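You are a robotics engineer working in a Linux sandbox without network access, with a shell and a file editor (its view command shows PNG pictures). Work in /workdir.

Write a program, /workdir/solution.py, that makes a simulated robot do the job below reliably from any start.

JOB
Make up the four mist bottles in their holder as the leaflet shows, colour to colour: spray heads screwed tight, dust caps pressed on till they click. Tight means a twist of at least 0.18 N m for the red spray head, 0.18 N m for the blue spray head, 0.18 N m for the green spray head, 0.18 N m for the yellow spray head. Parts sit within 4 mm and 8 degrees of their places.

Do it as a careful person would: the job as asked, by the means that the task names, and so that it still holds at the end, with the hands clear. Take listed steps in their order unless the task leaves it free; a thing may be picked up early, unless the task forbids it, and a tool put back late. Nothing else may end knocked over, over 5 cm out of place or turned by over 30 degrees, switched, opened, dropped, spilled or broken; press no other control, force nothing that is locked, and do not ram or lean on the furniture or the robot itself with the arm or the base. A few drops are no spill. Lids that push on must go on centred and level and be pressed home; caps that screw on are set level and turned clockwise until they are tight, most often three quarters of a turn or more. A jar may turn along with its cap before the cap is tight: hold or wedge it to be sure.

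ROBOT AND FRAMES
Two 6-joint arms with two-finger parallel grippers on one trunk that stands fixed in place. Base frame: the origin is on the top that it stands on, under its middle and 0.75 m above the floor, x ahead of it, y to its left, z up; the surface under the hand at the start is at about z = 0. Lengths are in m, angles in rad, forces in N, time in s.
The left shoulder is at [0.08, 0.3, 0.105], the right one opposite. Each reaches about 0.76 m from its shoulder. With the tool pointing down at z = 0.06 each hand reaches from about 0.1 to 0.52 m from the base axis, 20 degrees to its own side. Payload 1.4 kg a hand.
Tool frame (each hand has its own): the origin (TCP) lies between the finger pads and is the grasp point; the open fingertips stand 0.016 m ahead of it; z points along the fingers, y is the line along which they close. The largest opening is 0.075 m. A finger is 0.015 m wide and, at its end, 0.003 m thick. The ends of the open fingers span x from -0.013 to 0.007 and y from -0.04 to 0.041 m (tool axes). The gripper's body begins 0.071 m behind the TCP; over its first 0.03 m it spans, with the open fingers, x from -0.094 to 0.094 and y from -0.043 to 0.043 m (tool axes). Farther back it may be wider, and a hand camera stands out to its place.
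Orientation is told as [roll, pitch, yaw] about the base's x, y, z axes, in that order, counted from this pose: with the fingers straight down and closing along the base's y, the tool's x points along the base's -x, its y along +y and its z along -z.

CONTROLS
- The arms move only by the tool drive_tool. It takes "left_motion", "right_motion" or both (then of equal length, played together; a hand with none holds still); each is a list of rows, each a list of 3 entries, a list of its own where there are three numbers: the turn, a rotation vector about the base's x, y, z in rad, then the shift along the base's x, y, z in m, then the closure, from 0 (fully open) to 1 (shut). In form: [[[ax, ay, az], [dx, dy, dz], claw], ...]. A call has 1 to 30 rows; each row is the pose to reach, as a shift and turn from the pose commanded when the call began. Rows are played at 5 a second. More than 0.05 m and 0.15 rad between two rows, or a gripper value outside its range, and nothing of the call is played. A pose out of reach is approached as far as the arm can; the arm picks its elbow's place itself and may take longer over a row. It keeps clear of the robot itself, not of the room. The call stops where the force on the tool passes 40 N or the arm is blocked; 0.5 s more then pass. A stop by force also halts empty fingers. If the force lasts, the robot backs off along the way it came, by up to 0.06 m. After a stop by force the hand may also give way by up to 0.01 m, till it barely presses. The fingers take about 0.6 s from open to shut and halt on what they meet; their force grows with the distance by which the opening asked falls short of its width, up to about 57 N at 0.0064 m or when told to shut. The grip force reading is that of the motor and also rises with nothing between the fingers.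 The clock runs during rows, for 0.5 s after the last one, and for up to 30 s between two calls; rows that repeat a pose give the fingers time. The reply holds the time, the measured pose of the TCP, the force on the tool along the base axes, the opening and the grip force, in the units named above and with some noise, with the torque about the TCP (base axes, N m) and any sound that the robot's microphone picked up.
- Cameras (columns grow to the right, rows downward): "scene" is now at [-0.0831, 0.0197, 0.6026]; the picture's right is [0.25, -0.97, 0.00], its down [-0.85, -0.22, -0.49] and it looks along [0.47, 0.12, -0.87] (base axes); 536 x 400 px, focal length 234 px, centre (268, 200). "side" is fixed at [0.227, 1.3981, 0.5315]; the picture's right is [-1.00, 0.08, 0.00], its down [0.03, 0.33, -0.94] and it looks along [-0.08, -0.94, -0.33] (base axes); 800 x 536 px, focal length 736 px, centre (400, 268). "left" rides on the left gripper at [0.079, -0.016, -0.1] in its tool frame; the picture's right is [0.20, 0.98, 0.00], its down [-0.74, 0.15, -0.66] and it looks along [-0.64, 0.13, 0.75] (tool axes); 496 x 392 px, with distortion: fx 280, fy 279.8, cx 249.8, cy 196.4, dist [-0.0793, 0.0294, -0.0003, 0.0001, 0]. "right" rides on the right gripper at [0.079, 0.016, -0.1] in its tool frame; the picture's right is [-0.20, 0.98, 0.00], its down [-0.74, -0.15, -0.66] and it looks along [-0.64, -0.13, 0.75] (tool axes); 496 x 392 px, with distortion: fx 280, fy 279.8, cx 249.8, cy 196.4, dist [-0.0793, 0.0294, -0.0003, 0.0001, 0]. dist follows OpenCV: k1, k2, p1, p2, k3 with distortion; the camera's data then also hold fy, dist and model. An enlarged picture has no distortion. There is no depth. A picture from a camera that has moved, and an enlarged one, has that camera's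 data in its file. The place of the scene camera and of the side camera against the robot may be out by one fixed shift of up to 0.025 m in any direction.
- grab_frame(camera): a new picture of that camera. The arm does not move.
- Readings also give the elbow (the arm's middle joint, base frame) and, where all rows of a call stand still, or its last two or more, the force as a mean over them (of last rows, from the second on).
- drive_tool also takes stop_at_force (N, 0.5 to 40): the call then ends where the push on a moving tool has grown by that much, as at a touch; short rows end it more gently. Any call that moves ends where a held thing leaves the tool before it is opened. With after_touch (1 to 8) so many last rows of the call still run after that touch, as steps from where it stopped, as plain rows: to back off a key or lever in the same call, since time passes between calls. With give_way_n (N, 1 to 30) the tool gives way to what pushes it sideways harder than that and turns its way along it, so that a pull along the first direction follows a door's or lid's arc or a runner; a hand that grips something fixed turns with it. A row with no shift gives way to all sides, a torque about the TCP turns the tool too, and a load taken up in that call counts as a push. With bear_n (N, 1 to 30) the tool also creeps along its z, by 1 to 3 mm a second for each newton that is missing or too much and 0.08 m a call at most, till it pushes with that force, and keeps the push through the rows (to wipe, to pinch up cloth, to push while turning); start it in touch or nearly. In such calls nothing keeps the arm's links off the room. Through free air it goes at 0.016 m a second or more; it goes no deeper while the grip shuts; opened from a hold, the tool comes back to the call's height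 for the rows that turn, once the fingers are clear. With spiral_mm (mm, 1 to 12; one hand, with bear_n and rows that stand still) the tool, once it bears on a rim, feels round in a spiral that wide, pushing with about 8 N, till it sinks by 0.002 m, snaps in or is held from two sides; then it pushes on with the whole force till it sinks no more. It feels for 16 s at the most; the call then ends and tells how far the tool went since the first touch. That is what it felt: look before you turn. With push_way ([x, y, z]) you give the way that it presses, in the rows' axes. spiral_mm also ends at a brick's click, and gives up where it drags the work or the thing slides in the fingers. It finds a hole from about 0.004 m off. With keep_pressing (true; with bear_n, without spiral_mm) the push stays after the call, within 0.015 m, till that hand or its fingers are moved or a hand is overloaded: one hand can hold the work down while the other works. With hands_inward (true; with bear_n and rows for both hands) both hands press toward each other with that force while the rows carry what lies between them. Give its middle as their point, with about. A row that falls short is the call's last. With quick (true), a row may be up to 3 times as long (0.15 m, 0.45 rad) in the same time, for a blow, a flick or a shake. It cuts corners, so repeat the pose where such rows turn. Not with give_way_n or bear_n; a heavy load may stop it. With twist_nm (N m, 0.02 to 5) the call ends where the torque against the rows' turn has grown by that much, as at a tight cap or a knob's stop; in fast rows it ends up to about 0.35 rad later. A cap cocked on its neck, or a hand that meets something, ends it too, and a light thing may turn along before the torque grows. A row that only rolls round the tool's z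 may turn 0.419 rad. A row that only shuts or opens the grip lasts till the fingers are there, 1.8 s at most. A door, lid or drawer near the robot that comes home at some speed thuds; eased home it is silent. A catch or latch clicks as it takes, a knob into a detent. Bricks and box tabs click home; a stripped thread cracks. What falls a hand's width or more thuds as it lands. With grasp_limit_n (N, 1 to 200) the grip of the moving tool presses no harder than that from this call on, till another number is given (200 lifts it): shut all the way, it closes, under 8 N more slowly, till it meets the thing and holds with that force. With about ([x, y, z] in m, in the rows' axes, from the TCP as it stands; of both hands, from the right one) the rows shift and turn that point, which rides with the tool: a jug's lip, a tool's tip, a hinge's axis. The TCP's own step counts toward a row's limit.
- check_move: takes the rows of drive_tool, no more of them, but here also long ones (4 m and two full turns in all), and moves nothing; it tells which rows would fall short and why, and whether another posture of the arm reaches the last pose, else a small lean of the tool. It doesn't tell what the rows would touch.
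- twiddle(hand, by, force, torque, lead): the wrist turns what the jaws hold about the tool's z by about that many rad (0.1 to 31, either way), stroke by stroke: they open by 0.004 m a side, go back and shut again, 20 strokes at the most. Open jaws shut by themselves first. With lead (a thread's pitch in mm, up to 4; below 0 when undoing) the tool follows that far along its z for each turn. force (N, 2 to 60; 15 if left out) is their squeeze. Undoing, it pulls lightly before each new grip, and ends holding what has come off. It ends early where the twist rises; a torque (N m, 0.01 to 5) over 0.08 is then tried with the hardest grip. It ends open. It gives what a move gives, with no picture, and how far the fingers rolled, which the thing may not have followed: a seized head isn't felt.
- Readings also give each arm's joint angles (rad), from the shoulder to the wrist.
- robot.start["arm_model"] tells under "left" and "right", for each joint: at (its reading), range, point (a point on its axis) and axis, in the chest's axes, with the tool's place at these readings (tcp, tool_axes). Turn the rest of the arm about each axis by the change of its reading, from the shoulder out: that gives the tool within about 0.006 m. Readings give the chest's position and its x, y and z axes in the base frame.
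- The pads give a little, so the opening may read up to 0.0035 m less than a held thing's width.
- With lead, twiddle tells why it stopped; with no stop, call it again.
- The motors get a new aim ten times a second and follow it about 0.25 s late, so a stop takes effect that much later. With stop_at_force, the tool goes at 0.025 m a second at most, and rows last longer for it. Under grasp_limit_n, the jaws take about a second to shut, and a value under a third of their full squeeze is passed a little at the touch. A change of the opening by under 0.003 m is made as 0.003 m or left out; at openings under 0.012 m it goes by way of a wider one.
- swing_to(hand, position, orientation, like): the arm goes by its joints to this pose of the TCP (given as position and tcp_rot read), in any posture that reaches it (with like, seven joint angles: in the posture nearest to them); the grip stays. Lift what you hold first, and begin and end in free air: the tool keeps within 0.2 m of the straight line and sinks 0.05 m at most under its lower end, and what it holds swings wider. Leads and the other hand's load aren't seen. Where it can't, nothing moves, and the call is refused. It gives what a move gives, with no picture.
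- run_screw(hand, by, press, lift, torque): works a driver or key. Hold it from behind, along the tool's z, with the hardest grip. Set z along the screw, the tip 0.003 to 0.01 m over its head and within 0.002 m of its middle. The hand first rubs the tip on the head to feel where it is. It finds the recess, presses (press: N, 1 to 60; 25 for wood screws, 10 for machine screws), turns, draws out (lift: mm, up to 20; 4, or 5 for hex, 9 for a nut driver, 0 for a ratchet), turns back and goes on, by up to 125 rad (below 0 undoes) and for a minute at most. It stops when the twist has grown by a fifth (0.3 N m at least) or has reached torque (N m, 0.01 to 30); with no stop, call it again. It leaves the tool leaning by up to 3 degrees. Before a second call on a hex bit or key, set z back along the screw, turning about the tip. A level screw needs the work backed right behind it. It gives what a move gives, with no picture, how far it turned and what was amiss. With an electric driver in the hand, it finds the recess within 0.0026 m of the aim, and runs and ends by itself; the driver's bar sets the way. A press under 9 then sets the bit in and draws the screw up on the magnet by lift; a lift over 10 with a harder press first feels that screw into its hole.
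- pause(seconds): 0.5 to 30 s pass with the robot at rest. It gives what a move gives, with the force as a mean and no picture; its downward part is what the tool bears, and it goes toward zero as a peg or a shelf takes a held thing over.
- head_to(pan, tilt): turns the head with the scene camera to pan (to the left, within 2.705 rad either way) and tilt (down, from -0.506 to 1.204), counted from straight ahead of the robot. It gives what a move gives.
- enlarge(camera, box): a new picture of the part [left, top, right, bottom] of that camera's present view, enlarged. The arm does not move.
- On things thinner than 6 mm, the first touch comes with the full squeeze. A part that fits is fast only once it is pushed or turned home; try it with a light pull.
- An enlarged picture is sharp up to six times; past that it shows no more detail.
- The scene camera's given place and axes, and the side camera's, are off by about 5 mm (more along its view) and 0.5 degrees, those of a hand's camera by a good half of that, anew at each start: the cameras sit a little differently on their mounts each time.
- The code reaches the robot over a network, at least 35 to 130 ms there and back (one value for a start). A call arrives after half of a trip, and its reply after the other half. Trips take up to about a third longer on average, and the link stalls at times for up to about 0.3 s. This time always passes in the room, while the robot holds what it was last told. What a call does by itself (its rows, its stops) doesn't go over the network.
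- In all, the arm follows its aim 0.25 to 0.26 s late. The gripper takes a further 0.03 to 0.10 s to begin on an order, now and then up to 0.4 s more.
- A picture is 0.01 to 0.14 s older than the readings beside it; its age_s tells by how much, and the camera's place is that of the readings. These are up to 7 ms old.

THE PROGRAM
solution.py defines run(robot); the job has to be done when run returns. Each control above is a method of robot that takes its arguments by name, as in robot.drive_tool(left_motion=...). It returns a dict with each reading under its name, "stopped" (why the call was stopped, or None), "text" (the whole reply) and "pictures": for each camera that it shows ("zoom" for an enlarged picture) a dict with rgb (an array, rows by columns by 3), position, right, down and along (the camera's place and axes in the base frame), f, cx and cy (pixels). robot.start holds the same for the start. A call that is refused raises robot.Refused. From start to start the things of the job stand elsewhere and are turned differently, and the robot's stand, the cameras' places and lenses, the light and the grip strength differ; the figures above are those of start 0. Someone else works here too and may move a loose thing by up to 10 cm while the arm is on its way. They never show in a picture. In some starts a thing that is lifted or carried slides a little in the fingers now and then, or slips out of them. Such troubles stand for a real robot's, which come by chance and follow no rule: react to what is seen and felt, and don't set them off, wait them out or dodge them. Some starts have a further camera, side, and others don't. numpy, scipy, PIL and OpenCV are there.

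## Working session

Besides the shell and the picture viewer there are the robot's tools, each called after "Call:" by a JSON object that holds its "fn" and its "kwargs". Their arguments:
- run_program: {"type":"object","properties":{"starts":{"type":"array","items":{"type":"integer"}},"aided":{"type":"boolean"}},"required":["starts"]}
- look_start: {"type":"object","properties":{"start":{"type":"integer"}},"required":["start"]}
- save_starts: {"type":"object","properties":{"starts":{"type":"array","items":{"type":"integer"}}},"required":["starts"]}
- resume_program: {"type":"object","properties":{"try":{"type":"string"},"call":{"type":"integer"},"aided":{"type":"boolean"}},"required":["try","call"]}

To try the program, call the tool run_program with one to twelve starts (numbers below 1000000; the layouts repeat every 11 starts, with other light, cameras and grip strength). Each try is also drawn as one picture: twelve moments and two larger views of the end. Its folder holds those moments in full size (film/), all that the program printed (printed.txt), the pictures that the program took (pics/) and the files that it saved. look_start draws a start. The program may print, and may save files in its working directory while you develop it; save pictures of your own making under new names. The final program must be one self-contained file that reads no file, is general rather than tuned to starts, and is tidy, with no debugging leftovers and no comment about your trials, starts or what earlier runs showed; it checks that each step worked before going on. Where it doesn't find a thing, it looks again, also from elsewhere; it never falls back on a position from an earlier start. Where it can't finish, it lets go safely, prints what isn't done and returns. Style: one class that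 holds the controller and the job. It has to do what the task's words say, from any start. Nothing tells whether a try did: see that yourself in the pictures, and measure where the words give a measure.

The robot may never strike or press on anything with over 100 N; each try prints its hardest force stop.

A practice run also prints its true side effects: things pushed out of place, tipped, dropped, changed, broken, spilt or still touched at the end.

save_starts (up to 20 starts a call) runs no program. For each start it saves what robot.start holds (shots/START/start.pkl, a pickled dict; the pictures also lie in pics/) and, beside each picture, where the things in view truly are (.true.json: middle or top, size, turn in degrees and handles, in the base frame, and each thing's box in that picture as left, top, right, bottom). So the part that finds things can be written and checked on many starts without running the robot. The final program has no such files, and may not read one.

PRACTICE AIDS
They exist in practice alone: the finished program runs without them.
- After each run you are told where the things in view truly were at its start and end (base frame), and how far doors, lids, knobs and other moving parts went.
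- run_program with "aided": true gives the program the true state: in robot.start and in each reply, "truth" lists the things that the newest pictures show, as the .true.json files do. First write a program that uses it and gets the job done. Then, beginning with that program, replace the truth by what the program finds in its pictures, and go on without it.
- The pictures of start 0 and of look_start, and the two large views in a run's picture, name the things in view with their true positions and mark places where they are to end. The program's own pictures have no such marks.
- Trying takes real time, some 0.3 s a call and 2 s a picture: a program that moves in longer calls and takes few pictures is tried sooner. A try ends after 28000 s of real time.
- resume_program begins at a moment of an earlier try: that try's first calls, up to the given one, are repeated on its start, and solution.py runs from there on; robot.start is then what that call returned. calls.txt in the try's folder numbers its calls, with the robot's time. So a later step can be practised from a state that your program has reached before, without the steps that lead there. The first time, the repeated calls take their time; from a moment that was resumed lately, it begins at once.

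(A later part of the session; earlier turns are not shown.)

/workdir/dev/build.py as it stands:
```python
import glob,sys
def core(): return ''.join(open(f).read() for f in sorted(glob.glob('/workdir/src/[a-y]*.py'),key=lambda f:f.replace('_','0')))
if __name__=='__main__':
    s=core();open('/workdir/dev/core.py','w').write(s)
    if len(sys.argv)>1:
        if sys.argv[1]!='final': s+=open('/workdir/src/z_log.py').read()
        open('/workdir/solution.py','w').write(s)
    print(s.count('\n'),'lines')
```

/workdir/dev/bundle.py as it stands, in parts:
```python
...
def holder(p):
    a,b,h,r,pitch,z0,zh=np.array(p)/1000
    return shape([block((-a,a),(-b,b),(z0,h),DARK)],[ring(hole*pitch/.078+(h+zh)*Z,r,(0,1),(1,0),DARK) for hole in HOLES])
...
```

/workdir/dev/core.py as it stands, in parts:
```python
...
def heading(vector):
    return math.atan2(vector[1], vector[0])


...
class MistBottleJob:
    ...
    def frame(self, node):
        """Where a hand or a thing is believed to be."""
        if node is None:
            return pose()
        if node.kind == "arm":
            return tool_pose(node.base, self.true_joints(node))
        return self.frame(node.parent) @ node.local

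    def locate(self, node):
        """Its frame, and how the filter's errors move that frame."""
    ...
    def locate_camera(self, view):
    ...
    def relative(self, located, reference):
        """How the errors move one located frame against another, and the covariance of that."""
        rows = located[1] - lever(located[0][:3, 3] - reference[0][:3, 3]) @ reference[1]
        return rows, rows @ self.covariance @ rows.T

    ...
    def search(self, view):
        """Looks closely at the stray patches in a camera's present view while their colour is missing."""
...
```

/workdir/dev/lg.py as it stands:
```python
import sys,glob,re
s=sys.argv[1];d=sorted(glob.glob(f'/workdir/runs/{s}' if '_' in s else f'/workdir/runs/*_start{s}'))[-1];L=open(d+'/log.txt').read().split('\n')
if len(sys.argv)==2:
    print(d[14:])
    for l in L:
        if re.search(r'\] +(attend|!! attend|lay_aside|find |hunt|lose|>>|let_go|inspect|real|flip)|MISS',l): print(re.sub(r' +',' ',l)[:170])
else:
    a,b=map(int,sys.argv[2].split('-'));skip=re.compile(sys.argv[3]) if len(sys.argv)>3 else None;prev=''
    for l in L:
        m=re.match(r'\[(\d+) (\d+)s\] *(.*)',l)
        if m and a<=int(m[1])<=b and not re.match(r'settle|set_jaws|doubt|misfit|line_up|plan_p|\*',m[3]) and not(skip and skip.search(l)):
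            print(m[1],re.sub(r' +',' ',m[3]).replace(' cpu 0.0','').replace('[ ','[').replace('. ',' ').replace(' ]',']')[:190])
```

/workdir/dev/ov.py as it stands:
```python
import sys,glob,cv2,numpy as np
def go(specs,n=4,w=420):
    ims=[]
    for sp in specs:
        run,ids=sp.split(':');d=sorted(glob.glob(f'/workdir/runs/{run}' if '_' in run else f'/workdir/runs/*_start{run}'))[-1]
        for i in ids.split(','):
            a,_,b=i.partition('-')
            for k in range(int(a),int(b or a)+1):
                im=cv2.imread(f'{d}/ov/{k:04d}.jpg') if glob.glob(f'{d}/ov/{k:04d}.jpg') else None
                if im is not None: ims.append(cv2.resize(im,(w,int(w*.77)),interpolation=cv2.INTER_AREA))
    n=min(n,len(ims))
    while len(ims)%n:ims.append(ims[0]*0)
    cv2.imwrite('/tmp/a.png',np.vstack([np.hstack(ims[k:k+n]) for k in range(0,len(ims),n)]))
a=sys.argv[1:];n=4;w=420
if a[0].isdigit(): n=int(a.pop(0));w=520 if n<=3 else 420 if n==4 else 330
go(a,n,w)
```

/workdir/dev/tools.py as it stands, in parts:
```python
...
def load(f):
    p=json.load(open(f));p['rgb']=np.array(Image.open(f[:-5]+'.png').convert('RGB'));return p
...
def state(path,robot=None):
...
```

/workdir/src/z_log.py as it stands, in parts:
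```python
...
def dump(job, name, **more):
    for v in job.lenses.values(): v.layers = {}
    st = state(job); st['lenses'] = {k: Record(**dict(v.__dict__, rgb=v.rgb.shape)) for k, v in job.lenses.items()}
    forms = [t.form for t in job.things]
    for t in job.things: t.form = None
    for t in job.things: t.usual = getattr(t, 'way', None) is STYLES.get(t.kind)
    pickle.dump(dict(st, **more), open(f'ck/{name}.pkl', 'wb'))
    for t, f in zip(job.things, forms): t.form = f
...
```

View /tmp/a.png

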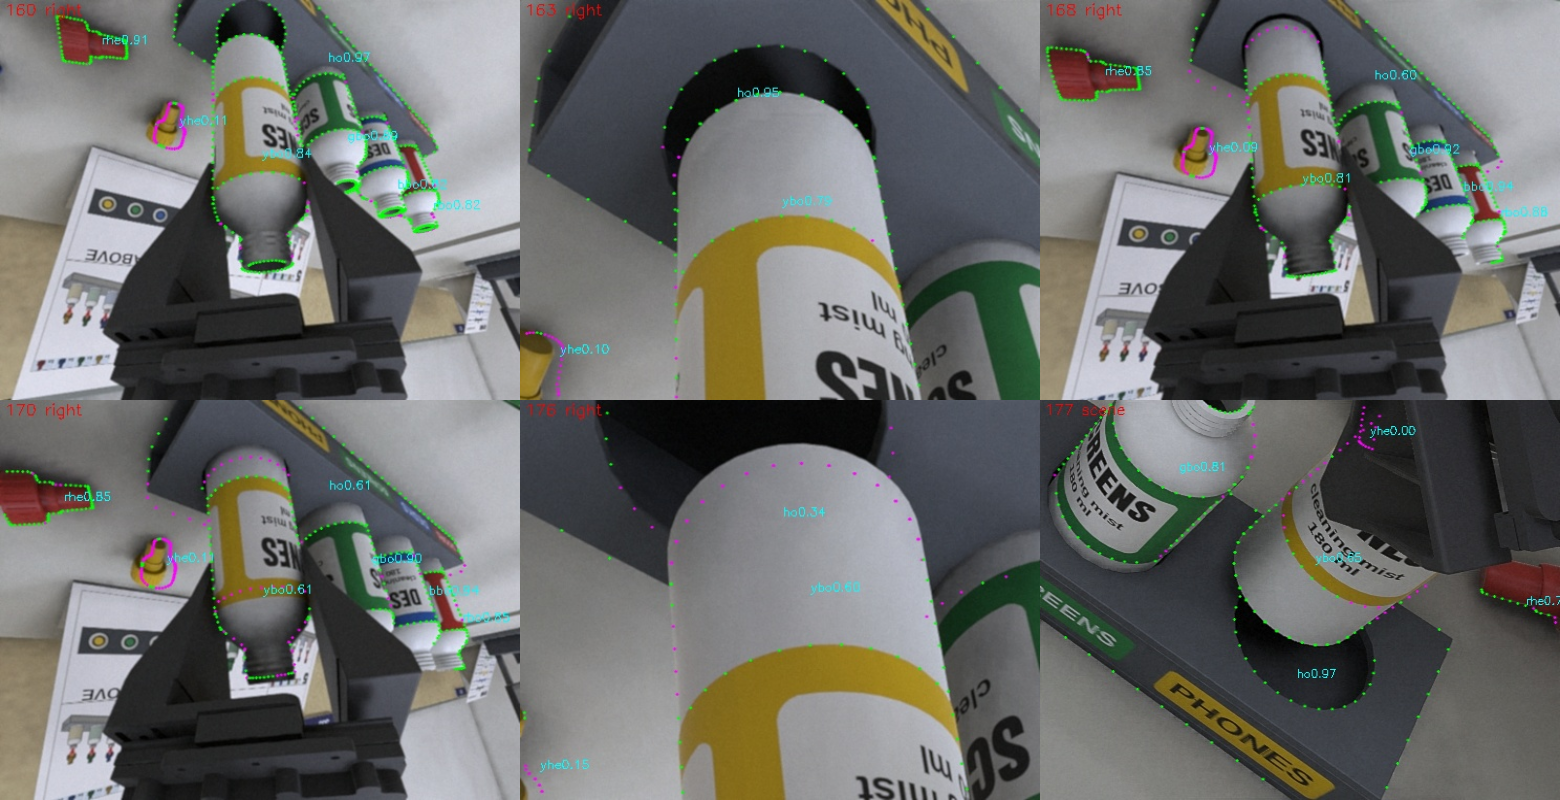

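```bash
cd /workdir/dev; export PYTHONPATH=$PYTHONPATH:/workdir/dev:/workdir; python build.py >/dev/null; cat > t30.py <<'E'
from tools import *
d='/workdir/runs/047_start103'
for n in ('t143','miss176','miss181','t191','miss213','miss223'):
    job=state(f'{d}/ck/{n}.pkl')
    H=job.frame(job.holder)
    print(n,'holder',H[:3,3]*1e3,math.degrees(heading(H[:3,0])),'scene',job.errors[job.scene_slot]*1e3)
    print('   sd scene',np.sqrt(np.diag(job.covariance)[job.scene_slot])*1e3,'sd holder',np.sqrt(np.diag(job.covariance)[job.holder.slot])*1e3)
    v=job.lenses['scene'];print('   rel',np.sqrt(np.diag(job.relative(job.locate(job.holder),job.locate_camera(v))[1]))*1e3)
E
python t30.py; grep -n "holder" ../runs/047_start103/log.txt | tail -3; python lg.py 047_start103 262-400 'route|^[0-9]+ (left|right) \[|->' | cut -c1-220 | head -120
```

```text
t143 holder [274.347  53.624   0.041] -89.60312363513351 scene [ 7.212  2.252 -4.933 -0.066 -0.137  1.046  1.009 -0.73   0.005]
   sd scene [4.263 3.879 4.254 2.943 2.943 4.741 1.523 2.588 3.216] sd holder [2.203 2.161 0.275 2.591 3.118 5.641]
   rel [2.187 2.545 0.49  2.886 3.146 4.112]
miss176 holder [274.293  53.7    -0.001] -89.63817585342757 scene [ 6.802  2.458 -4.945 -0.073 -0.122  1.032  1.002 -0.209  0.691]
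   sd scene [4.234 3.833 4.254 2.943 2.943 4.741 1.515 2.545 3.169] sd holder [2.133 2.059 0.243 1.968 2.441 4.356]
   rel [2.163 2.521 0.471 2.337 2.478 2.135]
miss181 holder [274.452  53.325   0.042] -89.68150448665197 scene [-0.193 10.908 -1.652  8.751 -3.871  7.919  1.177 -0.559 -0.191]
   sd scene [2.152 2.648 3.921 0.913 2.29  3.225 1.334 2.517 3.115] sd holder [2.13  2.055 0.239 1.874 2.24  4.255]
   rel [0.326 0.197 0.411 2.033 2.213 1.938]
t191 holder [273.146  49.628  -0.011] -90.889670534768 scene [ 0.029 10.838 -1.658  8.776 -3.784  7.8    0.97  -0.854 -0.437]
   sd scene [2.14  2.638 3.907 0.861 2.284 3.207 1.27  2.494 3.103] sd holder [2.217 2.145 0.281 3.033 3.295 6.238]
   rel [0.666 0.67  0.41  3.089 3.25  4.966]
miss213 holder [273.051  49.613  -0.022] -90.93824172140843 scene [-0.14  10.994 -1.59   8.856 -3.825  7.886  0.823 -0.6   -0.044]
   sd scene [2.13  2.611 3.907 0.86  2.283 3.206 1.266 2.483 3.089] sd holder [2.204 2.111 0.28  3.027 3.288 6.212]
   rel [0.66  0.669 0.41  3.082 3.244 4.946]
miss223 holder [273.592  52.887  -0.028] -90.86902191373302 scene [ 0.448 11.099 -2.408  9.384 -3.473  7.041  1.331 -1.263  0.225]
   sd scene [2.126 2.608 3.9   0.84  2.28  3.199 1.236 2.474 3.083] sd holder [2.142 2.022 0.272 2.44  2.83  5.134]
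   rel [0.401 0.194 0.376 2.374 2.712 3.429]
2685:[1861 2604s]    * blue mist bottle [262.2 108.7   4.8] sense 0.0 on bottle holder E[ 1.2  1.  -0.7] 0d
2686:[1861 2604s]    * green mist bottle [264.5  34.3   4.8] sense 0.0 on bottle holder E[ 1.3  1.4 -0.7] 0d
2687:[1861 2604s]    * yellow mist bottle [266.4 -42.7   4.6] sense 0.0 on bottle holder E[ 1.3  1.3 -0.9] 0d
262 see#262 left f706 2.9s rhe:0.96/9 bhe:0.83/1 ~yhe:0.45/3 ~ho:0.42/2 ~rbo:0.18/0 ~bbo:0.15/0 ~gbo:0.24/1 tu:0.89/12 | tu E[-1.5 3.3 2.5] 9d 
265 left [-0 -0.3 0.4] [0.2 -0.2 -0.3] F [-0.1, 1.2, 0.4]
266 see#266 right f487 0.1s tu:0.74/1 | tu E[-0.8 2.9 2.7] 6d rbo E[4.4 9 -0.3] 32d MISS
267 see#267 scene f1588 0.2s ~ho:0.98/1 rbo:0.95/1 ~tu:0.56/1 | tu E[-0.8 2.9 2.7] 6d rbo E[4.2 8.8 0] 32d MISS
267 take_view left [0.27, 0.17, 0.15]
269 see#269 left f720 2.6s rhe:0.95/6 ~yhe:0.55/29 rca:0.89/0 ~ho:0.79/41 ~rbo:0.35/9 bbo:0.83/21 ~gbo:0.38/25 ybo:0.78/11 ra:1.00/1 tu:0.88/5 | tu E[1 2.1 1.8] 7d 
273 left [0.2 0 0] [0.1 0.3 -0.1] F [0.5, 0.3, 0.0]
277 left [-0.1 -0.8 -1.6] [-0.6 0 -0.2] F [1.9, 3.0, 1.3]
278 see#278 right f423 0.9s rbo:0.69/8 bbo:0.84/5 tu:0.66/1 | tu E[-4 0.5 -2.7] 8d rbo E[6.5 9.5 1.3] 35d 
282 left [0 0.7 1.7] [0.4 -0 0.1] F [2.1, -0.5, 1.3]
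285 left [0.5 -1.6 -0.7] [-0.4 0.1 -0.4] F [2.6, 4.9, 0.2]
286 see#286 right f262 1.5s ~rbo:0.46/16 bbo:0.60/13 tu:0.69/5 | tu E[-6.5 -1 -7.5] 9d 
286 release right red mist bottle [0 0 19.] [0.0, 0.0, 0.0, 0.02, 0.02, 0.0]
287 gap 0.0295 0.1
289 left [-0.7 0.4 -0.2] [0.5 0 -0] F [-0.7, -0.5, -0.6]
290 see#290 right f371 0.4s rbo:0.55/20 bbo:0.83/8 ~tu:0.35/1 | tu E[-91.5 -41.6 67.4] 54d MISS
291 see#291 scene f1606 0.1s ho:0.98/7 | tu E[-90.6 -40.3 67.7] 54d MISS
291 take_view left [0.26, 0.16, 0.09]
294 see#294 left f443 2.2s ~yhe:0.62/2 rca:0.87/3 gca:0.98/1 ~ho:0.52/19 ~rbo:0.21/1 bbo:0.72/6 gbo:0.72/8 ybo:0.87/12 tu:0.56/13 | tu E[-92.5 -40.3 63.3] 54d 
294 attend red mist bottle
294 pick_up red mist bottle
294 gap 0.0749 0.1
298 see#298 left f262 1.4s rhe:0.98/0 ghe:0.84/6 yhe:0.75/0 rca:0.96/6 gca:0.98/5 yca:0.98/2 ~ho:0.44/2 rbo:0.93/1 bbo:0.82/1 gbo:0.83/3 ybo:0.85/0 ra:0.75/0 tu:0.93/3 tu:0.62/0 tu:0.55/8 tu:0.5
301 left [0.2 0 0.4] [-0.2 0.1 0.2] F [0.7, 0.5, 1.1]
302 see#302 left f640 0.2s ~yhe:0.85/2 ho:0.92/1 rbo:0.89/3 bbo:0.79/6 | rbo E[0.1 1.8 1] 35d 
302 left [0.2 0 0.3] [0 -0.1 0.2] F [0.7, 0.5, 1.1]
305 left [0.1 0.1 -0.4] [0.3 0.1 -0.3] F [0.5, -0.9, -0.1]
306 gap 0.0439 15.5
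308 left [1.7 3.1 -0.4] [0.5 -0.7 0.5] F [-0.3, -0.9, -3.5]
309 flip blue dust cap
309 see#309 left f278 0.7s ghe:0.90/5 yhe:0.68/14 rca:0.78/9 bca:0.94/1 yca:0.96/11 ~ho:0.44/5 rbo:0.67/5 ~ybo:0.59/9 ra:0.72/11 tu:0.77/1 tu:0.80/4 tu:0.56/6 | rbo E[0.3 2 -1.2] 31d 
309 deliver red mist bottle
309 plan_relay red mist bottle ? [[1.0], [0.0]] .
309 lay_aside left [340 360 0.]
312 see#312 left f262 0.1s rbo:0.74/19 tu:0.55/1 | rbo E[1.9 1.7 -0.4] 12d 
314 left [-0.5 -0.3 0.2] [0.1 0 -0] F [1.2, 1.2, -0.6]
315 see#315 left f262 0.1s rbo:0.79/1 tu:0.57/3 | rbo E[1.8 0.3 -0.3] 1d 
317 left [0.1 0.4 0.2] [0.2 0 -0.1] F [1.0, -0.5, 0.1]
317 release left None [339.9 359.5 0] [0.0, 0.0, 0.0, 0.01, 0.01, 0.06]
318 gap 0.0749 0.1
319 left [-0.6 -0.6 0.2] [-0.1 0.2 0.1] F [-2.6, -0.3, -2.9]
320 see#320 left f430 0.1s rbo:0.92/1 ~tu:0.43/9 | rbo E[1.6 0.4 -0.4] 0d 
320 pick_up red mist bottle
320 gap 0.0749 0.0
322 see#322 left f262 0.1s rbo:0.92/1 ~tu:0.33/13 | rbo E[1.6 0.7 -0.4] 0d 
323 left [0.2 -0.3 -0.2] [-0.1 0 -0] F [0.2, 1.2, 0.9]
324 see#324 left f640 0.1s rbo:0.85/1 ~tu:0.62/13 | rbo E[1.8 0.4 -0.4] 0d 
325 left [-0.1 0.3 0.4] [0 0 0.4] F [-1.0, -0.1, 0.5]
329 left [-1 -0.2 -0.4] [-0.1 -0.1 -0.1] F [-0.4, -0.1, -0.5]
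330 gap 0.0439 15.8
331 left [-0.9 0.1 1.5] [0.1 0.3 -0.1] F [1.7, -0.6, 0.9]
332 see#332 left f277 0.1s rbo:0.84/0 ~tu:0.48/1 | rbo E[2.3 1.7 -0.2] 0d 
332 deliver red mist bottle
332 put_down left bottle holder [-114 0 5.]
336 see#336 left f262 3.0s ~rhe:0.00/0 ~bhe:0.21/0 yhe:0.66/12 rca:1.00/0 ~ho:0.24/16 rbo:0.87/0 ~bbo:0.22/1 ~gbo:0.28/2 ~ybo:0.19/2 ra:0.93/2 tu:0.94/0 tu:0.88/2 ~tu:0.46/3 tu:0.96/0 | rbo E[0.
337 see#337 scene f613 2.7s ~rhe:0.14/0 ~ghe:0.04/0 ~yhe:0.36/1 ~rca:0.04/0 ~ho:0.16/9 rbo:0.87/19 ~bbo:0.24/1 ~gbo:0.22/4 ~ybo:0.15/4 | rbo E[-2 6 9.3] 1d ho E[-1.1 -20.7 -0.3] 0d MISS
337 take_view right [0.27, 0.11, 0.08]
337 lose bottle holder
337 !! put_down RuntimeError('the bottle holder is not where it should be')
337 !! deliver RuntimeError('the bottle holder is not where it should be')
337 !! attend RuntimeError('the bottle holder is not where it should be')
337 recover
338 left [-0.6 -1.6 2.1] [-0.3 -0.1 -0.1] F [-0.6, 1.0, -1.1]
338 attend red mist bottle
338 find bottle holder
342 see#342 scene f784 1.9s ~rhe:0.14/0 ~ghe:0.03/0 ~yhe:0.33/1 ~rca:0.06/1 ~ho:0.31/12 ~bbo:0.27/5 ~gbo:0.20/1 ~ybo:0.09/0 | ho E[-1.1 -20.7 -0.3] 0d MISS
342 find_moved bottle holder
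342 turn_head 0.7 0.95
344 turn_head -0.7 0.95
346 turn_head 0 0.95
348 find_large bottle holder [scene,scene,scene]
349 adopt scene bottle holder [274.4 79 0] ?
349 adopted #349 q0.80 [271.1 70.8 0.2] E[0.1 0.8 -0.3] 0d
350 see#350 scene f1123 0.2s bhe:0.93/0 rca:1.00/0 ra:0.99/10 tu:0.84/3 tu:0.89/6 tu:0.90/6 | ra 
351 see#351 scene f916 1.7s rhe:0.98/1 ~ghe:0.31/0 ~yhe:0.10/0 ho:0.95/0 bbo:0.93/4 gbo:0.87/6 ybo:0.89/8 | ho E[-0.1 0.8 -0.2] 0d 
351 deliver red mist bottle
351 put_down left bottle holder [-114 0 5.]
355 see#355 left f262 0.7s ghe:0.87/2 rca:0.99/6 gca:0.98/0 yca:0.95/6 ho:0.86/7 rbo:0.86/13 bbo:0.94/2 gbo:0.92/4 ybo:0.91/3 tu:0.80/21 bhe:0.96/0 | rbo E[1.5 1.9 -0.4] 1d ho E[0.1 1 -0.5] 0d 
357 left [-0.3 0.1 -0.2] [0 0 -0.1] F [0.3, 0.1, 0.6]
358 see#358 left f701 0.1s ho:0.89/1 rbo:0.77/5 bbo:0.96/2 | rbo E[1.3 1.2 -0.6] 1d ho E[0.1 1 -0.5] 0d 
362 left [0.1 0.2 -0.6] [0 0 0.1] F [0.5, 0.0, 0.6]
363 left [0.3 0.1 0.1] [-0.3 -0.1 0] F [-0.2, -0.4, 1.6]
364 see#364 left f262 0.5s ghe:0.86/2 rca:0.99/3 gca:0.98/1 ho:0.84/2 rbo:0.90/1 bbo:0.92/1 gbo:0.94/0 ~ybo:0.92/1 tu:0.73/4 | rbo E[1 1.2 -0.9] 0d 
364 release left bottle holder [-114 0 5.] [0.0, 0.0, 0.0, 0.02, 0.02, 0.0]
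365 gap 0.0745 0.0
366 left [0.3 0.7 -0.9] [0.2 0.6 -0.2] F [0.5, 0.0, -0.8]
367 see#367 left f431 0.5s bhe:0.93/0 ~yhe:0.52/0 rca:0.96/0 ho:0.86/1 rbo:0.89/1 bbo:0.89/1 gbo:0.87/2 ~ybo:0.92/0 ~tu:0.42/0 | rbo E[0.7 1.8 -0.6] 0d 
367 attend blue mist bottle
367 pick_up blue mist bottle
367 gap 0.0745 0.1
370 see#370 left f262 0.5s ~rhe:0.99/0 ~yhe:0.42/1 rca:0.97/0 ho:0.93/1 rbo:0.95/0 bbo:0.85/0 gbo:0.94/2 ybo:0.91/1 ra:0.94/1 tu:0.91/1 tu:0.87/1 ~tu:0.51/10 tu:0.88/3 | bbo E[0.8 1.3 0.2] 33d 
374 left [1.3 -0.1 1.7] [0 -0.1 -0] F [1.3, -0.8, 0.0]
375 see#375 left f617 0.2s ~yhe:0.50/23 rbo:0.89/1 bbo:0.83/3 gbo:0.86/4 | bbo E[0.8 1.2 0.1] 33d 
378 left [-0.4 0.2 0] [0 0.1 0] F [0.4, 0.5, 0.0]
381 left [0 0.5 0.3] [0 0 0.1] F [0.7, 0.2, 0.8]
382 gap 0.045 16.6
383 left [-0.8 -1.1 -0.6] [-0.1 0.4 0.1] F [-2.9, 2.1, -2.3]
384 see#384 left f266 3.1s rhe:0.98/2 bhe:0.86/0 rca:0.73/0 ~ho:0.17/6 ~rbo:0.28/8 bbo:0.86/2 ~gbo:0.29/11 ~ybo:0.14/1 ra:0.79/0 tu:0.91/1 tu:0.78/0 ~tu:0.22/1 tu:0.87/1 | bbo E[0.6 1.1 -0.1] 31
384 deliver blue mist bottle
384 put_down left bottle holder [-38 0 5.]
386 see#386 left f262 1.8s ghe:0.97/1 yhe:0.89/6 rca:0.76/5 gca:0.98/24 yca:0.95/9 ~ho:0.69/2 ~rbo:0.27/2 bbo:0.84/0 ~gbo:0.34/11 ybo:0.79/7 ~ra:0.12/0 tu:0.88/0 ~tu:0.15/2 | bbo E[0.5 2.3 -0.9]
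387 see#387 scene f916 1.3s rhe:0.97/1 ~yhe:0.12/0 ho:0.79/5 rbo:0.92/4 bbo:0.89/11 gbo:0.72/14 ybo:0.96/4 ~tu:0.50/20 | bbo E[1 1.4 -1] 2d ho E[0.4 0.5 -0.3] 0d 
390 left [0 0.2 0.1] [0 -0.2 -0.1] F [-1.1, 0.8, -0.5]
391 see#391 left f734 0.2s ho:0.96/3 rbo:0.94/3 bbo:0.68/4 ~gbo:0.18/1 | bbo E[1.3 1.4 -0.1] 0d ho E[0.5 0.6 -0.6] 0d 
393 left [-0.3 -0.2 0.3] [-0.2 0.1 -0] F [-1.6, 1.4, -0.1]
395 left [0.5 -0.2 0.1] [-0.1 -0.3 -0.1] F [-0.5, 0.6, -0.2]
396 see#396 left f262 1.3s ghe:0.86/2 rca:1.00/1 gca:0.98/2 yca:0.92/2 ho:0.84/1 rbo:0.81/2 bbo:0.84/1 gbo:0.88/0 ybo:0.85/0 ~tu:0.54/3 | bbo E[0.8 1.2 -0.2] 0d 
396 release left bottle holder [-38 0 5.] [0.0, 0.0, 0.0, 0.02, 0.02, 0.0]
397 gap 0.0749 0.1
398 left [1.4 1.7 -1.4] [0.3 0.3 0.2] F [-0.3, -0.9, 0.1]
399 see#399 left f440 0.5s bhe:0.94/0 ghe:0.86/5 ~yhe:0.40/9 rca:0.97/1 gca:0.97/1 ho:0.88/0 rbo:0.87/1 bbo:0.90/2 gbo:0.91/1 ybo:0.89/2 ra:1.00/1 tu:0.80/2 ~tu:0.34/3 tu:0.99/1 | bbo E[0.3 1.6 
399 attend green mist bottle
399 attend yellow mist bottle
399 pick_up yellow mist bottle
400 gap 0.0749 0.0
```

```bash
cd /workdir/dev; export PYTHONPATH=$PYTHONPATH:/workdir/dev:/workdir; grep -E "^\[(16[3-9]|17[0-1]|18[4-8]) " ../runs/047_start103/log.txt | grep -E -- "->" | cut -c1-120; sed -n 130,263p ../src/a_head.py | grep -n -A14 -E '"holder"|"tube"' | cut -c1-170 | head -70; cat ../src/g_job.py
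```

```text
[163 236s]        -> 0.0005021 cpu 0.0
[163 236s]        -> 0.0005021 cpu 0.0
[165 239s]       -> 0.005159 0.01499 0.0401 cpu 0.0
[168 241s]       -> 0.007849 0.01625 0.072 cpu 0.0
[168 241s]        -> 0.007849 0.01625 0.072 cpu 0.0
[170 246s]       -> 0.006513 -0.003157 0.005397 cpu 0.0
[185 260s]       -> 0.001376 0.001855 0.002292 cpu 0.0
[188 262s]       -> 0.003023 0.001337 0.01133 cpu 0.0
104:    "tube": shape(
105-        lathe([(0, 2, 104.7, 2)], PLAIN, 0.004)
106-        + lathe([(104.7, 3.6, 110.3, 6.3), (110.3, 6.3, 116, 6.8), (116, 10.5, 117.7, 10.5), (117.7, 4.9, 131.6, 4.9)],
107-                PLAIN, 0.003), slender=True),
108-    "head": shape(lathe([(0, 15, 16.3, 15), (16.3, 15, 17.9, 13.4), (17.9, 9.2, 25.5, 9.2), (25.5, 8.1, 43.8, 6.9)],
109-                        TINT, 0.0025)),
110-    "cap": shape(lathe([(0, 11.6, 29.3, 11.6), (29.3, 11.6, 30.2, 10.7)], TINT, 0.0025)),
111:    "holder": shape(
112-        [block((-0.156, 0.156), (-0.036, 0.036), (0, HOLDER_TOP), DARK)],
113-        [ring(hole + HOLDER_TOP * Z, 0.02455, (0, 1), (1, 0), DARK) for hole in HOLES]),
114-    "rack": shape(
115-        [block((-0.1, 0.1), (-0.03, 0.03), (0, 0.0053), DARK),
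116-         block((-0.1, 0.1), (-0.0158, 0.0158), (RACK_TOP - 0.005, RACK_TOP), DARK)]
117-        + [block((0.0942 * end, 0.1 * end), (-0.0155, 0.0155), (0, RACK_TOP), DARK) for end in (-1, 1)]),
118-    "leaflet": shape([block((-0.2115, 0.2115), (0, 0.002), (0, 0.303), PLAIN, 0.015)]),
119-}
120-
121-# Sections of a finger from its tip to its root, in mm: z, x of its back edge, y of its inner and outer face.
122-FINGER = ((15.4, -4.8, 0, 2.8), (4.5, -14.4, 0, 4.7), (-9.8, -27.3, 0.6, 7.25), (-18.2, -35, 1.2, 10),
123-          (-42, -56.6, 2.7, 20.1), (-55, -94, 3, 33), (-71, -94, 3, 33))
124-
125-

    # ------------------------------------------------------------ getting to know the table

    def look(self, camera, wanted, points=None):
        """Looks at some points, or at all that a hand's camera shows, and gives the things seen."""
        if camera == "scene":
            self.face(points)
        return self.see(self.shoot(camera, points, 0.03), wanted)

    def take_view(self, arm, target, ranges=(0.2, 0.26), owners=(), used=(), along=None, margin=0.02):
        """Takes a hand's camera to where it sees a point and tells whether it got there."""
        posture = self.viewpoint(arm, target, ranges, owners, used, along, margin)
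        return posture is not None and self.travel(arm, posture, optional=True)

    def view_by_either(self, target, **wishes):
        """The free arm, nearer one first, that could be taken to see a point."""
        for arm in sorted(self.arms, key=lambda arm: np.linalg.norm(target - arm.base[:3, 3])):
            self.park(self.other(arm))
            if not arm.held and self.take_view(arm, target, **wishes):
                return arm
        return None

    def open_spots(self):
        """Points just over the table where a part might lie within reach."""
        world = obstacles(self.bodies())
        free = distances(carry(world.inverse, SPOTS), world.sizes[:, None]).min(0) > 0.005
        if self.leaflet.known:
            x, y, _ = carry(EASEL @ inverse(self.frame(self.leaflet)), SPOTS).T
            free &= (y < np.where(abs(x) < 0.22, 0, 0.2)) & (x < 0.85)
        return SPOTS[free & np.array([self.distance(spot) < 0.66 for spot in SPOTS])]

    def hunt(self, wanted, near):
        """Seeks parts with the scene camera, then with the hands' where that could not see, then everywhere."""
        spots = self.open_spots()
        apart, unseen = np.linalg.norm(spots[:, None] - spots, axis=2), np.ones(len(spots), bool)
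        for by_hand, everywhere in ((False, True), (True, False), (True, True)):
            left = unseen | everywhere
            for _ in range(16):
                if all(thing.known for thing in wanted) or not left.any():
                    break
                appeal = (apart[:, left] < 0.14).sum(1) - 50 * np.linalg.norm(spots - near, axis=1)
                index = np.where(left, appeal, -np.inf).argmax()
                left &= apart[index] > 0.06
                if not by_hand:
                    self.face(spots[index][None])
                    view = self.shoot("scene", spots[index][None], 0.2)
                elif arm := self.view_by_either(spots[index], ranges=(0.26, 0.34)):
                    view = self.shoot(arm.name)
                else:
                    continue
                self.see(view)
                self.search(view)
                framed = in_frame(view, project(view, spots), 20) & (apart[index] < 0.35)
                shown = framed & unhidden(view, spots, self.screens(view, None, spots[index], 0.35))
                unseen &= ~shown
                left &= ~(shown if by_hand else framed)

    def find_stands(self, wanted):
        """Seeks large things with the scene camera, if need be with the arms swung aside."""
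        for swing in (0.0, 0.7, -0.6):
            if not all(thing.known for thing in wanted):
                for arm in self.arms:
                    self.park(arm, swing)
                views = [self.turn_head(pan, 0.95) for pan in (0.7, -0.7, 0.0)]
                for thing in wanted:
                    if not thing.known:
                        self.find_large(thing, views)

    def calibrate(self, arm):
        """Learns the errors of an arm and its camera from views of its jaws and of what has been found."""
        things = [thing for thing in self.things if thing.known and thing.kind in ("head", "cap", "holder", "bottle")]
        places = np.array([self.bounds(thing).mean(0) for thing in things])
        crowd = (np.linalg.norm(places[:, None] - places, axis=2) < 0.2).sum(1).astype(float)
        crowd -= 25 * (np.linalg.norm(places - arm.base[:3, 3], axis=1) - 0.35).clip(0)
        used, good = [], 0
        self.put(self.jaws, arm, pose(), [1e-4] * 6)
        self.jaws.known = False
        self.park(self.other(arm))
        for _ in range(9):
            index = crowd.argmax()
            crowd -= 2 * (np.linalg.norm(places - places[index], axis=1) < 0.1)
            if self.take_view(arm, places[index], (0.28, 0.36), [things[index]], used, margin=0.025 + 0.02 / (1 + good)):
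                used.append(arm.joints)
                view = self.shoot(arm.name)
                result = self.measure(view, self.jaws)
                if result and result.quality > 0.7 and result.surprise < 25:
                    self.believe(result)
                good += len(self.see(view)) >= 2
                self.search(view)
            if good == 4:
                break

    def make_out_ends(self, thing, along):
        """Looks along one of its axes at a thing whose two ends have not been told apart."""
        used = []
        for _ in range(4):
            if thing.sense > 0.6:
                return
            points = self.bounds(thing)
            arm = self.view_by_either(points.mean(0), owners=[thing], used=used, along=self.frame(thing)[:3, along])
            if arm:
                used.append(arm.joints)
                self.look(arm.name, [thing], points)

    def get_ready(self):
        for arm in self.arms:
            self.move(arm, [arm.joints - (0, 0.8, 0, 0, 0, 0), PARK])
        self.find_stands([self.holder, self.leaflet, self.rack])
        for thing in (self.holder, self.rack):
            if not thing.known:
                raise RuntimeError(f"the {thing.name} was not found")
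        for tube, slot in zip(self.tubes, SLOTS):
            self.put(tube, self.rack, pose(slot + 0.011 * Z), [0.0012, 0.0012, 0.0004, 0.01, 0.01, 0.001])
        for pan in (0.0, -0.7, 0.7):
            self.search(self.turn_head(pan, 0.95))
        for arm in self.arms:
            self.calibrate(arm)
        for arm in self.arms:
            self.park(arm)
        self.hunt(self.bottles + self.heads + self.caps, self.frame(self.holder)[:3, 3])
        self.make_out_ends(self.holder, 1)
        self.holder.sense = math.inf
        standing = [self.bounds(thing) for thing in self.things if thing.known]
        standing += [carry(frame, form.corners) for form, frame in FIXTURES[2:]]
        self.desk = ConvexHull(np.vstack(standing)[:, :2]).equations
```

```bash
cd /workdir/dev; export PYTHONPATH=$PYTHONPATH:/workdir/dev:/workdir; python lg.py 047_start97 1268-1360 'route' | cut -c1-200 | head -90; grep heard ../runs/047_start97/log.txt | cut -c1-150
```

```text
1269 left [-0.4 0.3 0.2] [-0 0.1 -0.1] F [-1.5, 0.9, -0.1]
1270 gap 0.0235 16.4
1271 left [-0.6 0.4 1.4] [-0.2 -0.1 -0.1] F [0.2, -0.7, -0.1]
1272 see#1272 left f500 0.1s gca:0.87/1 ra:0.99/1 | gca E[-0.8 0.3 0.6] 1d 
1272 deliver green dust cap
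1272 -> [0 0 0.] 0.5
1272 put_down left green spray head [0 0 20.]
1275 see#1275 left f262 0.2s ghe:0.89/2 yhe:0.84/6 bca:0.91/1 gca:0.85/1 | gca E[1.3 3.1 1] 2d ghe E[1.3 2 1.1] 0d 
1277 left [-0 0 0.7] [-0.1 -0.1 0] F [-1.4, 0.5, 0.1]
1278 see#1278 left f410 0.2s ghe:0.87/3 yhe:0.87/1 gca:0.75/0 | gca E[1 3 0.6] 1d ghe E[1.6 1.7 1] 0d 
1278 -> 0.0008233
1278 -> 0.0008233
1282 left [0.3 0.6 -0.2] [-0 0.1 0] F [0.5, 0.5, 0.1]
1283 -> 0.0005651 0.006115 0.02101
1285 left [-0.4 0.3 1.7] [0.1 -0.2 -0.1] F [-2.1, 2.0, 0.3]
1286 see#1286 left f262 0.4s bhe:0.82/1 ghe:0.91/0 yhe:0.90/4 bca:0.96/1 gca:0.78/1 bbo:0.90/1 gbo:0.88/2 ybo:0.94/2 | gca E[1.3 2.2 -0.1] 1d 
1286 -> 0.0005826 -0.001176 0.02655
1286 release left green spray head [0 0 20.] [0.0, 0.0, 0.0, 0.02, 0.02, 0.0]
1287 >> heard: snap
1287 gap 0.0444 0.2
1289 left [-0.2 -0.3 -0] [0.1 -0.1 0.3] F [0.5, -1.0, 0.2]
1290 see#1290 left f507 0.1s gca:0.93/3 | gca E[1.4 1.9 0.1] 1d 
1290 -> 0.0002009 -0.0008578 0.02314
1290 press green dust cap
1290 -> left [-0.5 -1.4 45.8] cpu 0.1
1291 gap 0.0 39.8
1294 left [-0.6 -0.1 0.3] [-0.1 0.1 0.3] F [-0.6, -2.3, -1.1]
1295 see#1295 left f543 0.3s bhe:0.92/0 ghe:0.89/1 yhe:0.93/0 bca:0.65/2 gca:0.77/1 bbo:0.90/2 gbo:0.91/0 ybo:0.85/0 | gca E[1.6 1.7 0.1] 1d 
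1295 left [-0.5 0.5 0.1] [0.1 0.2 0.2] F [-0.6, -2.3, -1.1]
1298 left [0.1 -0.2 -0.6] [-0.3 0.2 -0.3] F [0.4, 0.2, 2.2]
1304 left [-1.7 -1.1 -0.3] [-0.3 0.1 0.2] F [-1.1, -0.3, -0.4]
1305 see#1305 left f540 0.4s bhe:0.92/1 ghe:0.90/0 yhe:0.94/0 bca:0.73/1 gca:0.79/1 bbo:0.94/1 gbo:0.89/0 ybo:0.85/1 | gca E[2 -0.1 0.5] 1d 
1307 left [0 -0.2 -0.2] [0 0 -0.] F [0.1, -0.3, 0.7]
1309 left [-0.3 -0.3 -0] [0 0 -0.] F [0.2, -0.6, 0.5]
1312 left [0.4 0.5 2.3] [0.2 -0.2 -0.1] F [0.7, -1.1, -0.1]
1313 see#1313 left f549 0.4s bhe:0.91/1 ghe:0.90/0 yhe:0.95/0 bca:0.70/1 gca:0.77/0 bbo:0.95/0 gbo:0.93/0 ybo:0.86/0 | gca E[1.1 0.6 0.8] 1d ghe E[1.4 0.6 0.8] 0d 
1313 !! press RuntimeError('the green dust cap does not click')
1313 !! attend RuntimeError('the green dust cap does not click')
1313 recover
1315 gap 0.018 0.2
1315 attend yellow dust cap
1315 -> 0.3976 -0.1492 1.568
1315 pick_up yellow dust cap
1315 make_out_ends yellow dust cap 2
1315 take_view left [0.06, 0.12, 0.01]
1318 see#1318 left f721 0.1s yca:0.93/2 | yca 
1318 take_view left [0.06, 0.12, 0.01]
1321 see#1321 left f728 0.1s yca:0.91/0 | yca 
1321 plan_relay yellow dust cap ?  .
1321 -> 0.62 [191.5 9.6 11.6] cpu 0.6
1321 -> right ? [-8.5 0 20.5] cpu 1.1
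1322 gap 0.0438 0.1
1325 see#1325 right f262 0.3s yca:0.93/0 | yca 
1328 left [-0.2 0 -0.2] [0.1 0 -0.2] F [0.2, -1.9, -0.5]
1329 see#1329 right f645 0.1s yca:0.90/1 | yca 
1329 left [0.1 -0.2 0.6] [0.1 0 -0.4] F [0.2, -1.9, -0.5]
1333 left [-0.3 0.2 1.7] [0.1 -0.1 0] F [0.0, 0.7, -0.7]
1334 gap 0.0233 17.8
1335 left [-0.9 0.5 1.7] [0.2 -0 0.1] F [-0.3, 1.3, -0.6]
1336 see#1336 right f497 0.2s yca:0.86/2 | yca 
1336 deliver yellow dust cap
1336 -> [0 0 0.] 0
1336 plan_relay yellow dust cap ? [[0.0], [1.0]] .
1336 -> 0.50 [187.5 93 11.6] cpu 0.7
1336 lay_aside right [187.5 93 11.6]
1336 -> [0 0 0.] 0.4971
1338 see#1338 right f262 0.4s yca:0.92/1 gbo:0.96/0 ra:0.96/3 | yca 
1341 left [0.1 0.7 0.6] [-0.1 -0 0.2] F [-0.2, -0.2, 0.0]
1342 see#1342 right f262 0.2s yca:0.90/0 gbo:0.97/2 ra:0.99/1 | yca 
1345 left [-0.7 0.1 -0.8] [0 0.1 -0.1] F [0.1, 1.2, 3.1]
1345 release right None [188.2 93 11.6] [0.0, 0.0, 0.0, 0.01, 0.01, 0.06]
1346 gap 0.0444 0.0
1347 left [-1 0.8 3.8] [0.2 -0 -0] F [-0.4, 1.5, 0.1]
1348 see#1348 right f630 0.1s yca:0.93/1 | yca 
1348 -> 0.4517 -0.1489 1.563
1348 pick_up yellow dust cap
1348 make_out_ends yellow dust cap 2
1348 -> left ? [-8.8 -0 19.8] cpu 0.5
1349 gap 0.044 0.0
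1352 see#1352 left f262 0.1s yca:0.94/1 | yca 
1355 left [-0.3 -0.2 0.4] [0 -0 0.] F [-0.3, 1.4, -0.5]
1356 see#1356 left f598 0.1s yca:0.92/2 | yca 
1356 left [0.1 0.3 0.6] [0.1 -0.1 -0] F [-0.3, 1.4, -0.5]
1358 left [-0.2 -0 -0.1] [0 -0 0.] F [0.2, -0.3, 0.2]
1359 gap 0.0233 17.5
1360 left [-0.6 -0.1 -0.5] [-0.1 0.1 0.1] F [1.1, -0.4, -0.1]
[1207 1782s]      >> heard: snap
[1252 1851s]      >> heard: snap
[1287 1894s]         >> heard: snap
[1389 2045s]       >> heard: snap
```

```bash
cd /workdir/dev; export PYTHONPATH=$PYTHONPATH:/workdir/dev:/workdir; cat > t31.py <<'E'
import glob,re,collections
out=[];ids=[]
for f in sorted(glob.glob('/workdir/runs/04[457]_start*/log.txt')):
    L=open(f).read().split('\n');row=[]
    for i,l in enumerate(L):
        if re.search(r'release \w+ \w+ mist bottle \[ ?0\. +0\. +19\.\]',l):
            s=[]
            for m in L[i+1:i+14]:
                if 'attend' in m: break
                g=re.search(r'see#(\d+) (\w+) f(\d+) \S+ (.*)\|(.*)',m)
                if g:
                    q=re.findall(r'(~?)tu:([\d.]+)',g[4]);s.append(g[2][0]+('!' if 'MISS' in g[5] else '')+'/'.join(a+b[1:] for a,b in q))
                    ids.append((f.split('/')[3],g[1]))
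            row.append(','.join(s))
    print(f.split('/')[3][9:],' | '.join(row))
import pickle;pickle.dump(ids,open('/tmp/ids.pkl','wb'))
E
python t31.py | cut -c1-150; python ov.py 4 047_start103:290,291,294 047_start96:$(python -c "
import pickle;print(','.join(b for a,b in pickle.load(open('/tmp/ids.pkl','rb')) if a=='047_start96'))") 047_start98:$(python -c "
import pickle;print(','.join(b for a,b in pickle.load(open('/tmp/ids.pkl','rb')) if a=='047_start98'))")
```

```text
74 r.79 | r.89/.83 | r.84/.89 | r~.89/.82
75 l.94 | l.84/.91 | l.88 | l.87
76 r.99 | r.96 | l.89/.91 | r.95
77 r.85 | r.75 | l.98/.94 | r.91/.90
78 l.88/.76/.89/.79 | r.88/.83 | r.91
79 r.94 | r~.73/.80 | r.84 | r.86
80 r.99 | r.84 | r.96 | l.96/.97
81 r.94 | r.91/.99 | l.89/.90 | r.97/.95
82 l.99 | r.75/.95 | r.98/.83 | l.92
83 l.92 | r.91/.99 | r.97/.94 | r.98/.93
84 l.93 | l.68/.88 | r.99 | r.94/.99/.77/~.00
85 r.00 | r.87/.89 | r.81/.87 | r.90/.84
86 l.87 | l.86 | l.91/.88 | l.86
87 r.99 | r.99 | l.84/.90 | l.92/.90
88 l.88 | r.78 | r.91 | r.92/.96
89 l.86/.65/.91/.82 | r.91/.83 | r.86/.94 | r.90
90 r.91 | r.89/.90 | r.89/~.73 | r.83
91 r.95 | r.94 | r.95 | l.99/.98
92 r.88 | r.84/.87 | l.96/.97 | r.98/.92
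93 l.99 | r.96/.82 | r.96/.86 | l.93
94 l.90 | r.95/.92 | r.90/.97 | r.95/.95
95 l.82 | l.88/.91 | r.99/.95 | r.98/.97
100 l.87/.78/.94/.82 | r.85/.91 | r.92/.80 | r.93
101 r.91 | r.74/.87 | r~.66/.82 | r.87
102 r.91 | r.90 | r.80 | l.93/.90
103 r!~.35,s!,l.56 | r~.36/.97 | r.91/.84 | l.83/.95
104 l.91 | r.99/.81 | r.99/.90 | l.93
105 l.91 | r.94/.94 | r.94/.94 | r.98/.82
106 l.90 | l.88/.75 | r.99 | r.87/.88/.88/.99
96 r.82 | r.94/.92 | r.83/.88 | r~.89/.78
97 l.88 | l.87/.90 | l.85 | l.82
98 r.99 | r.99 | l.88/.88 | l.87/.90
99 r.96 | r.96 | r.90 | r.88/.90
```

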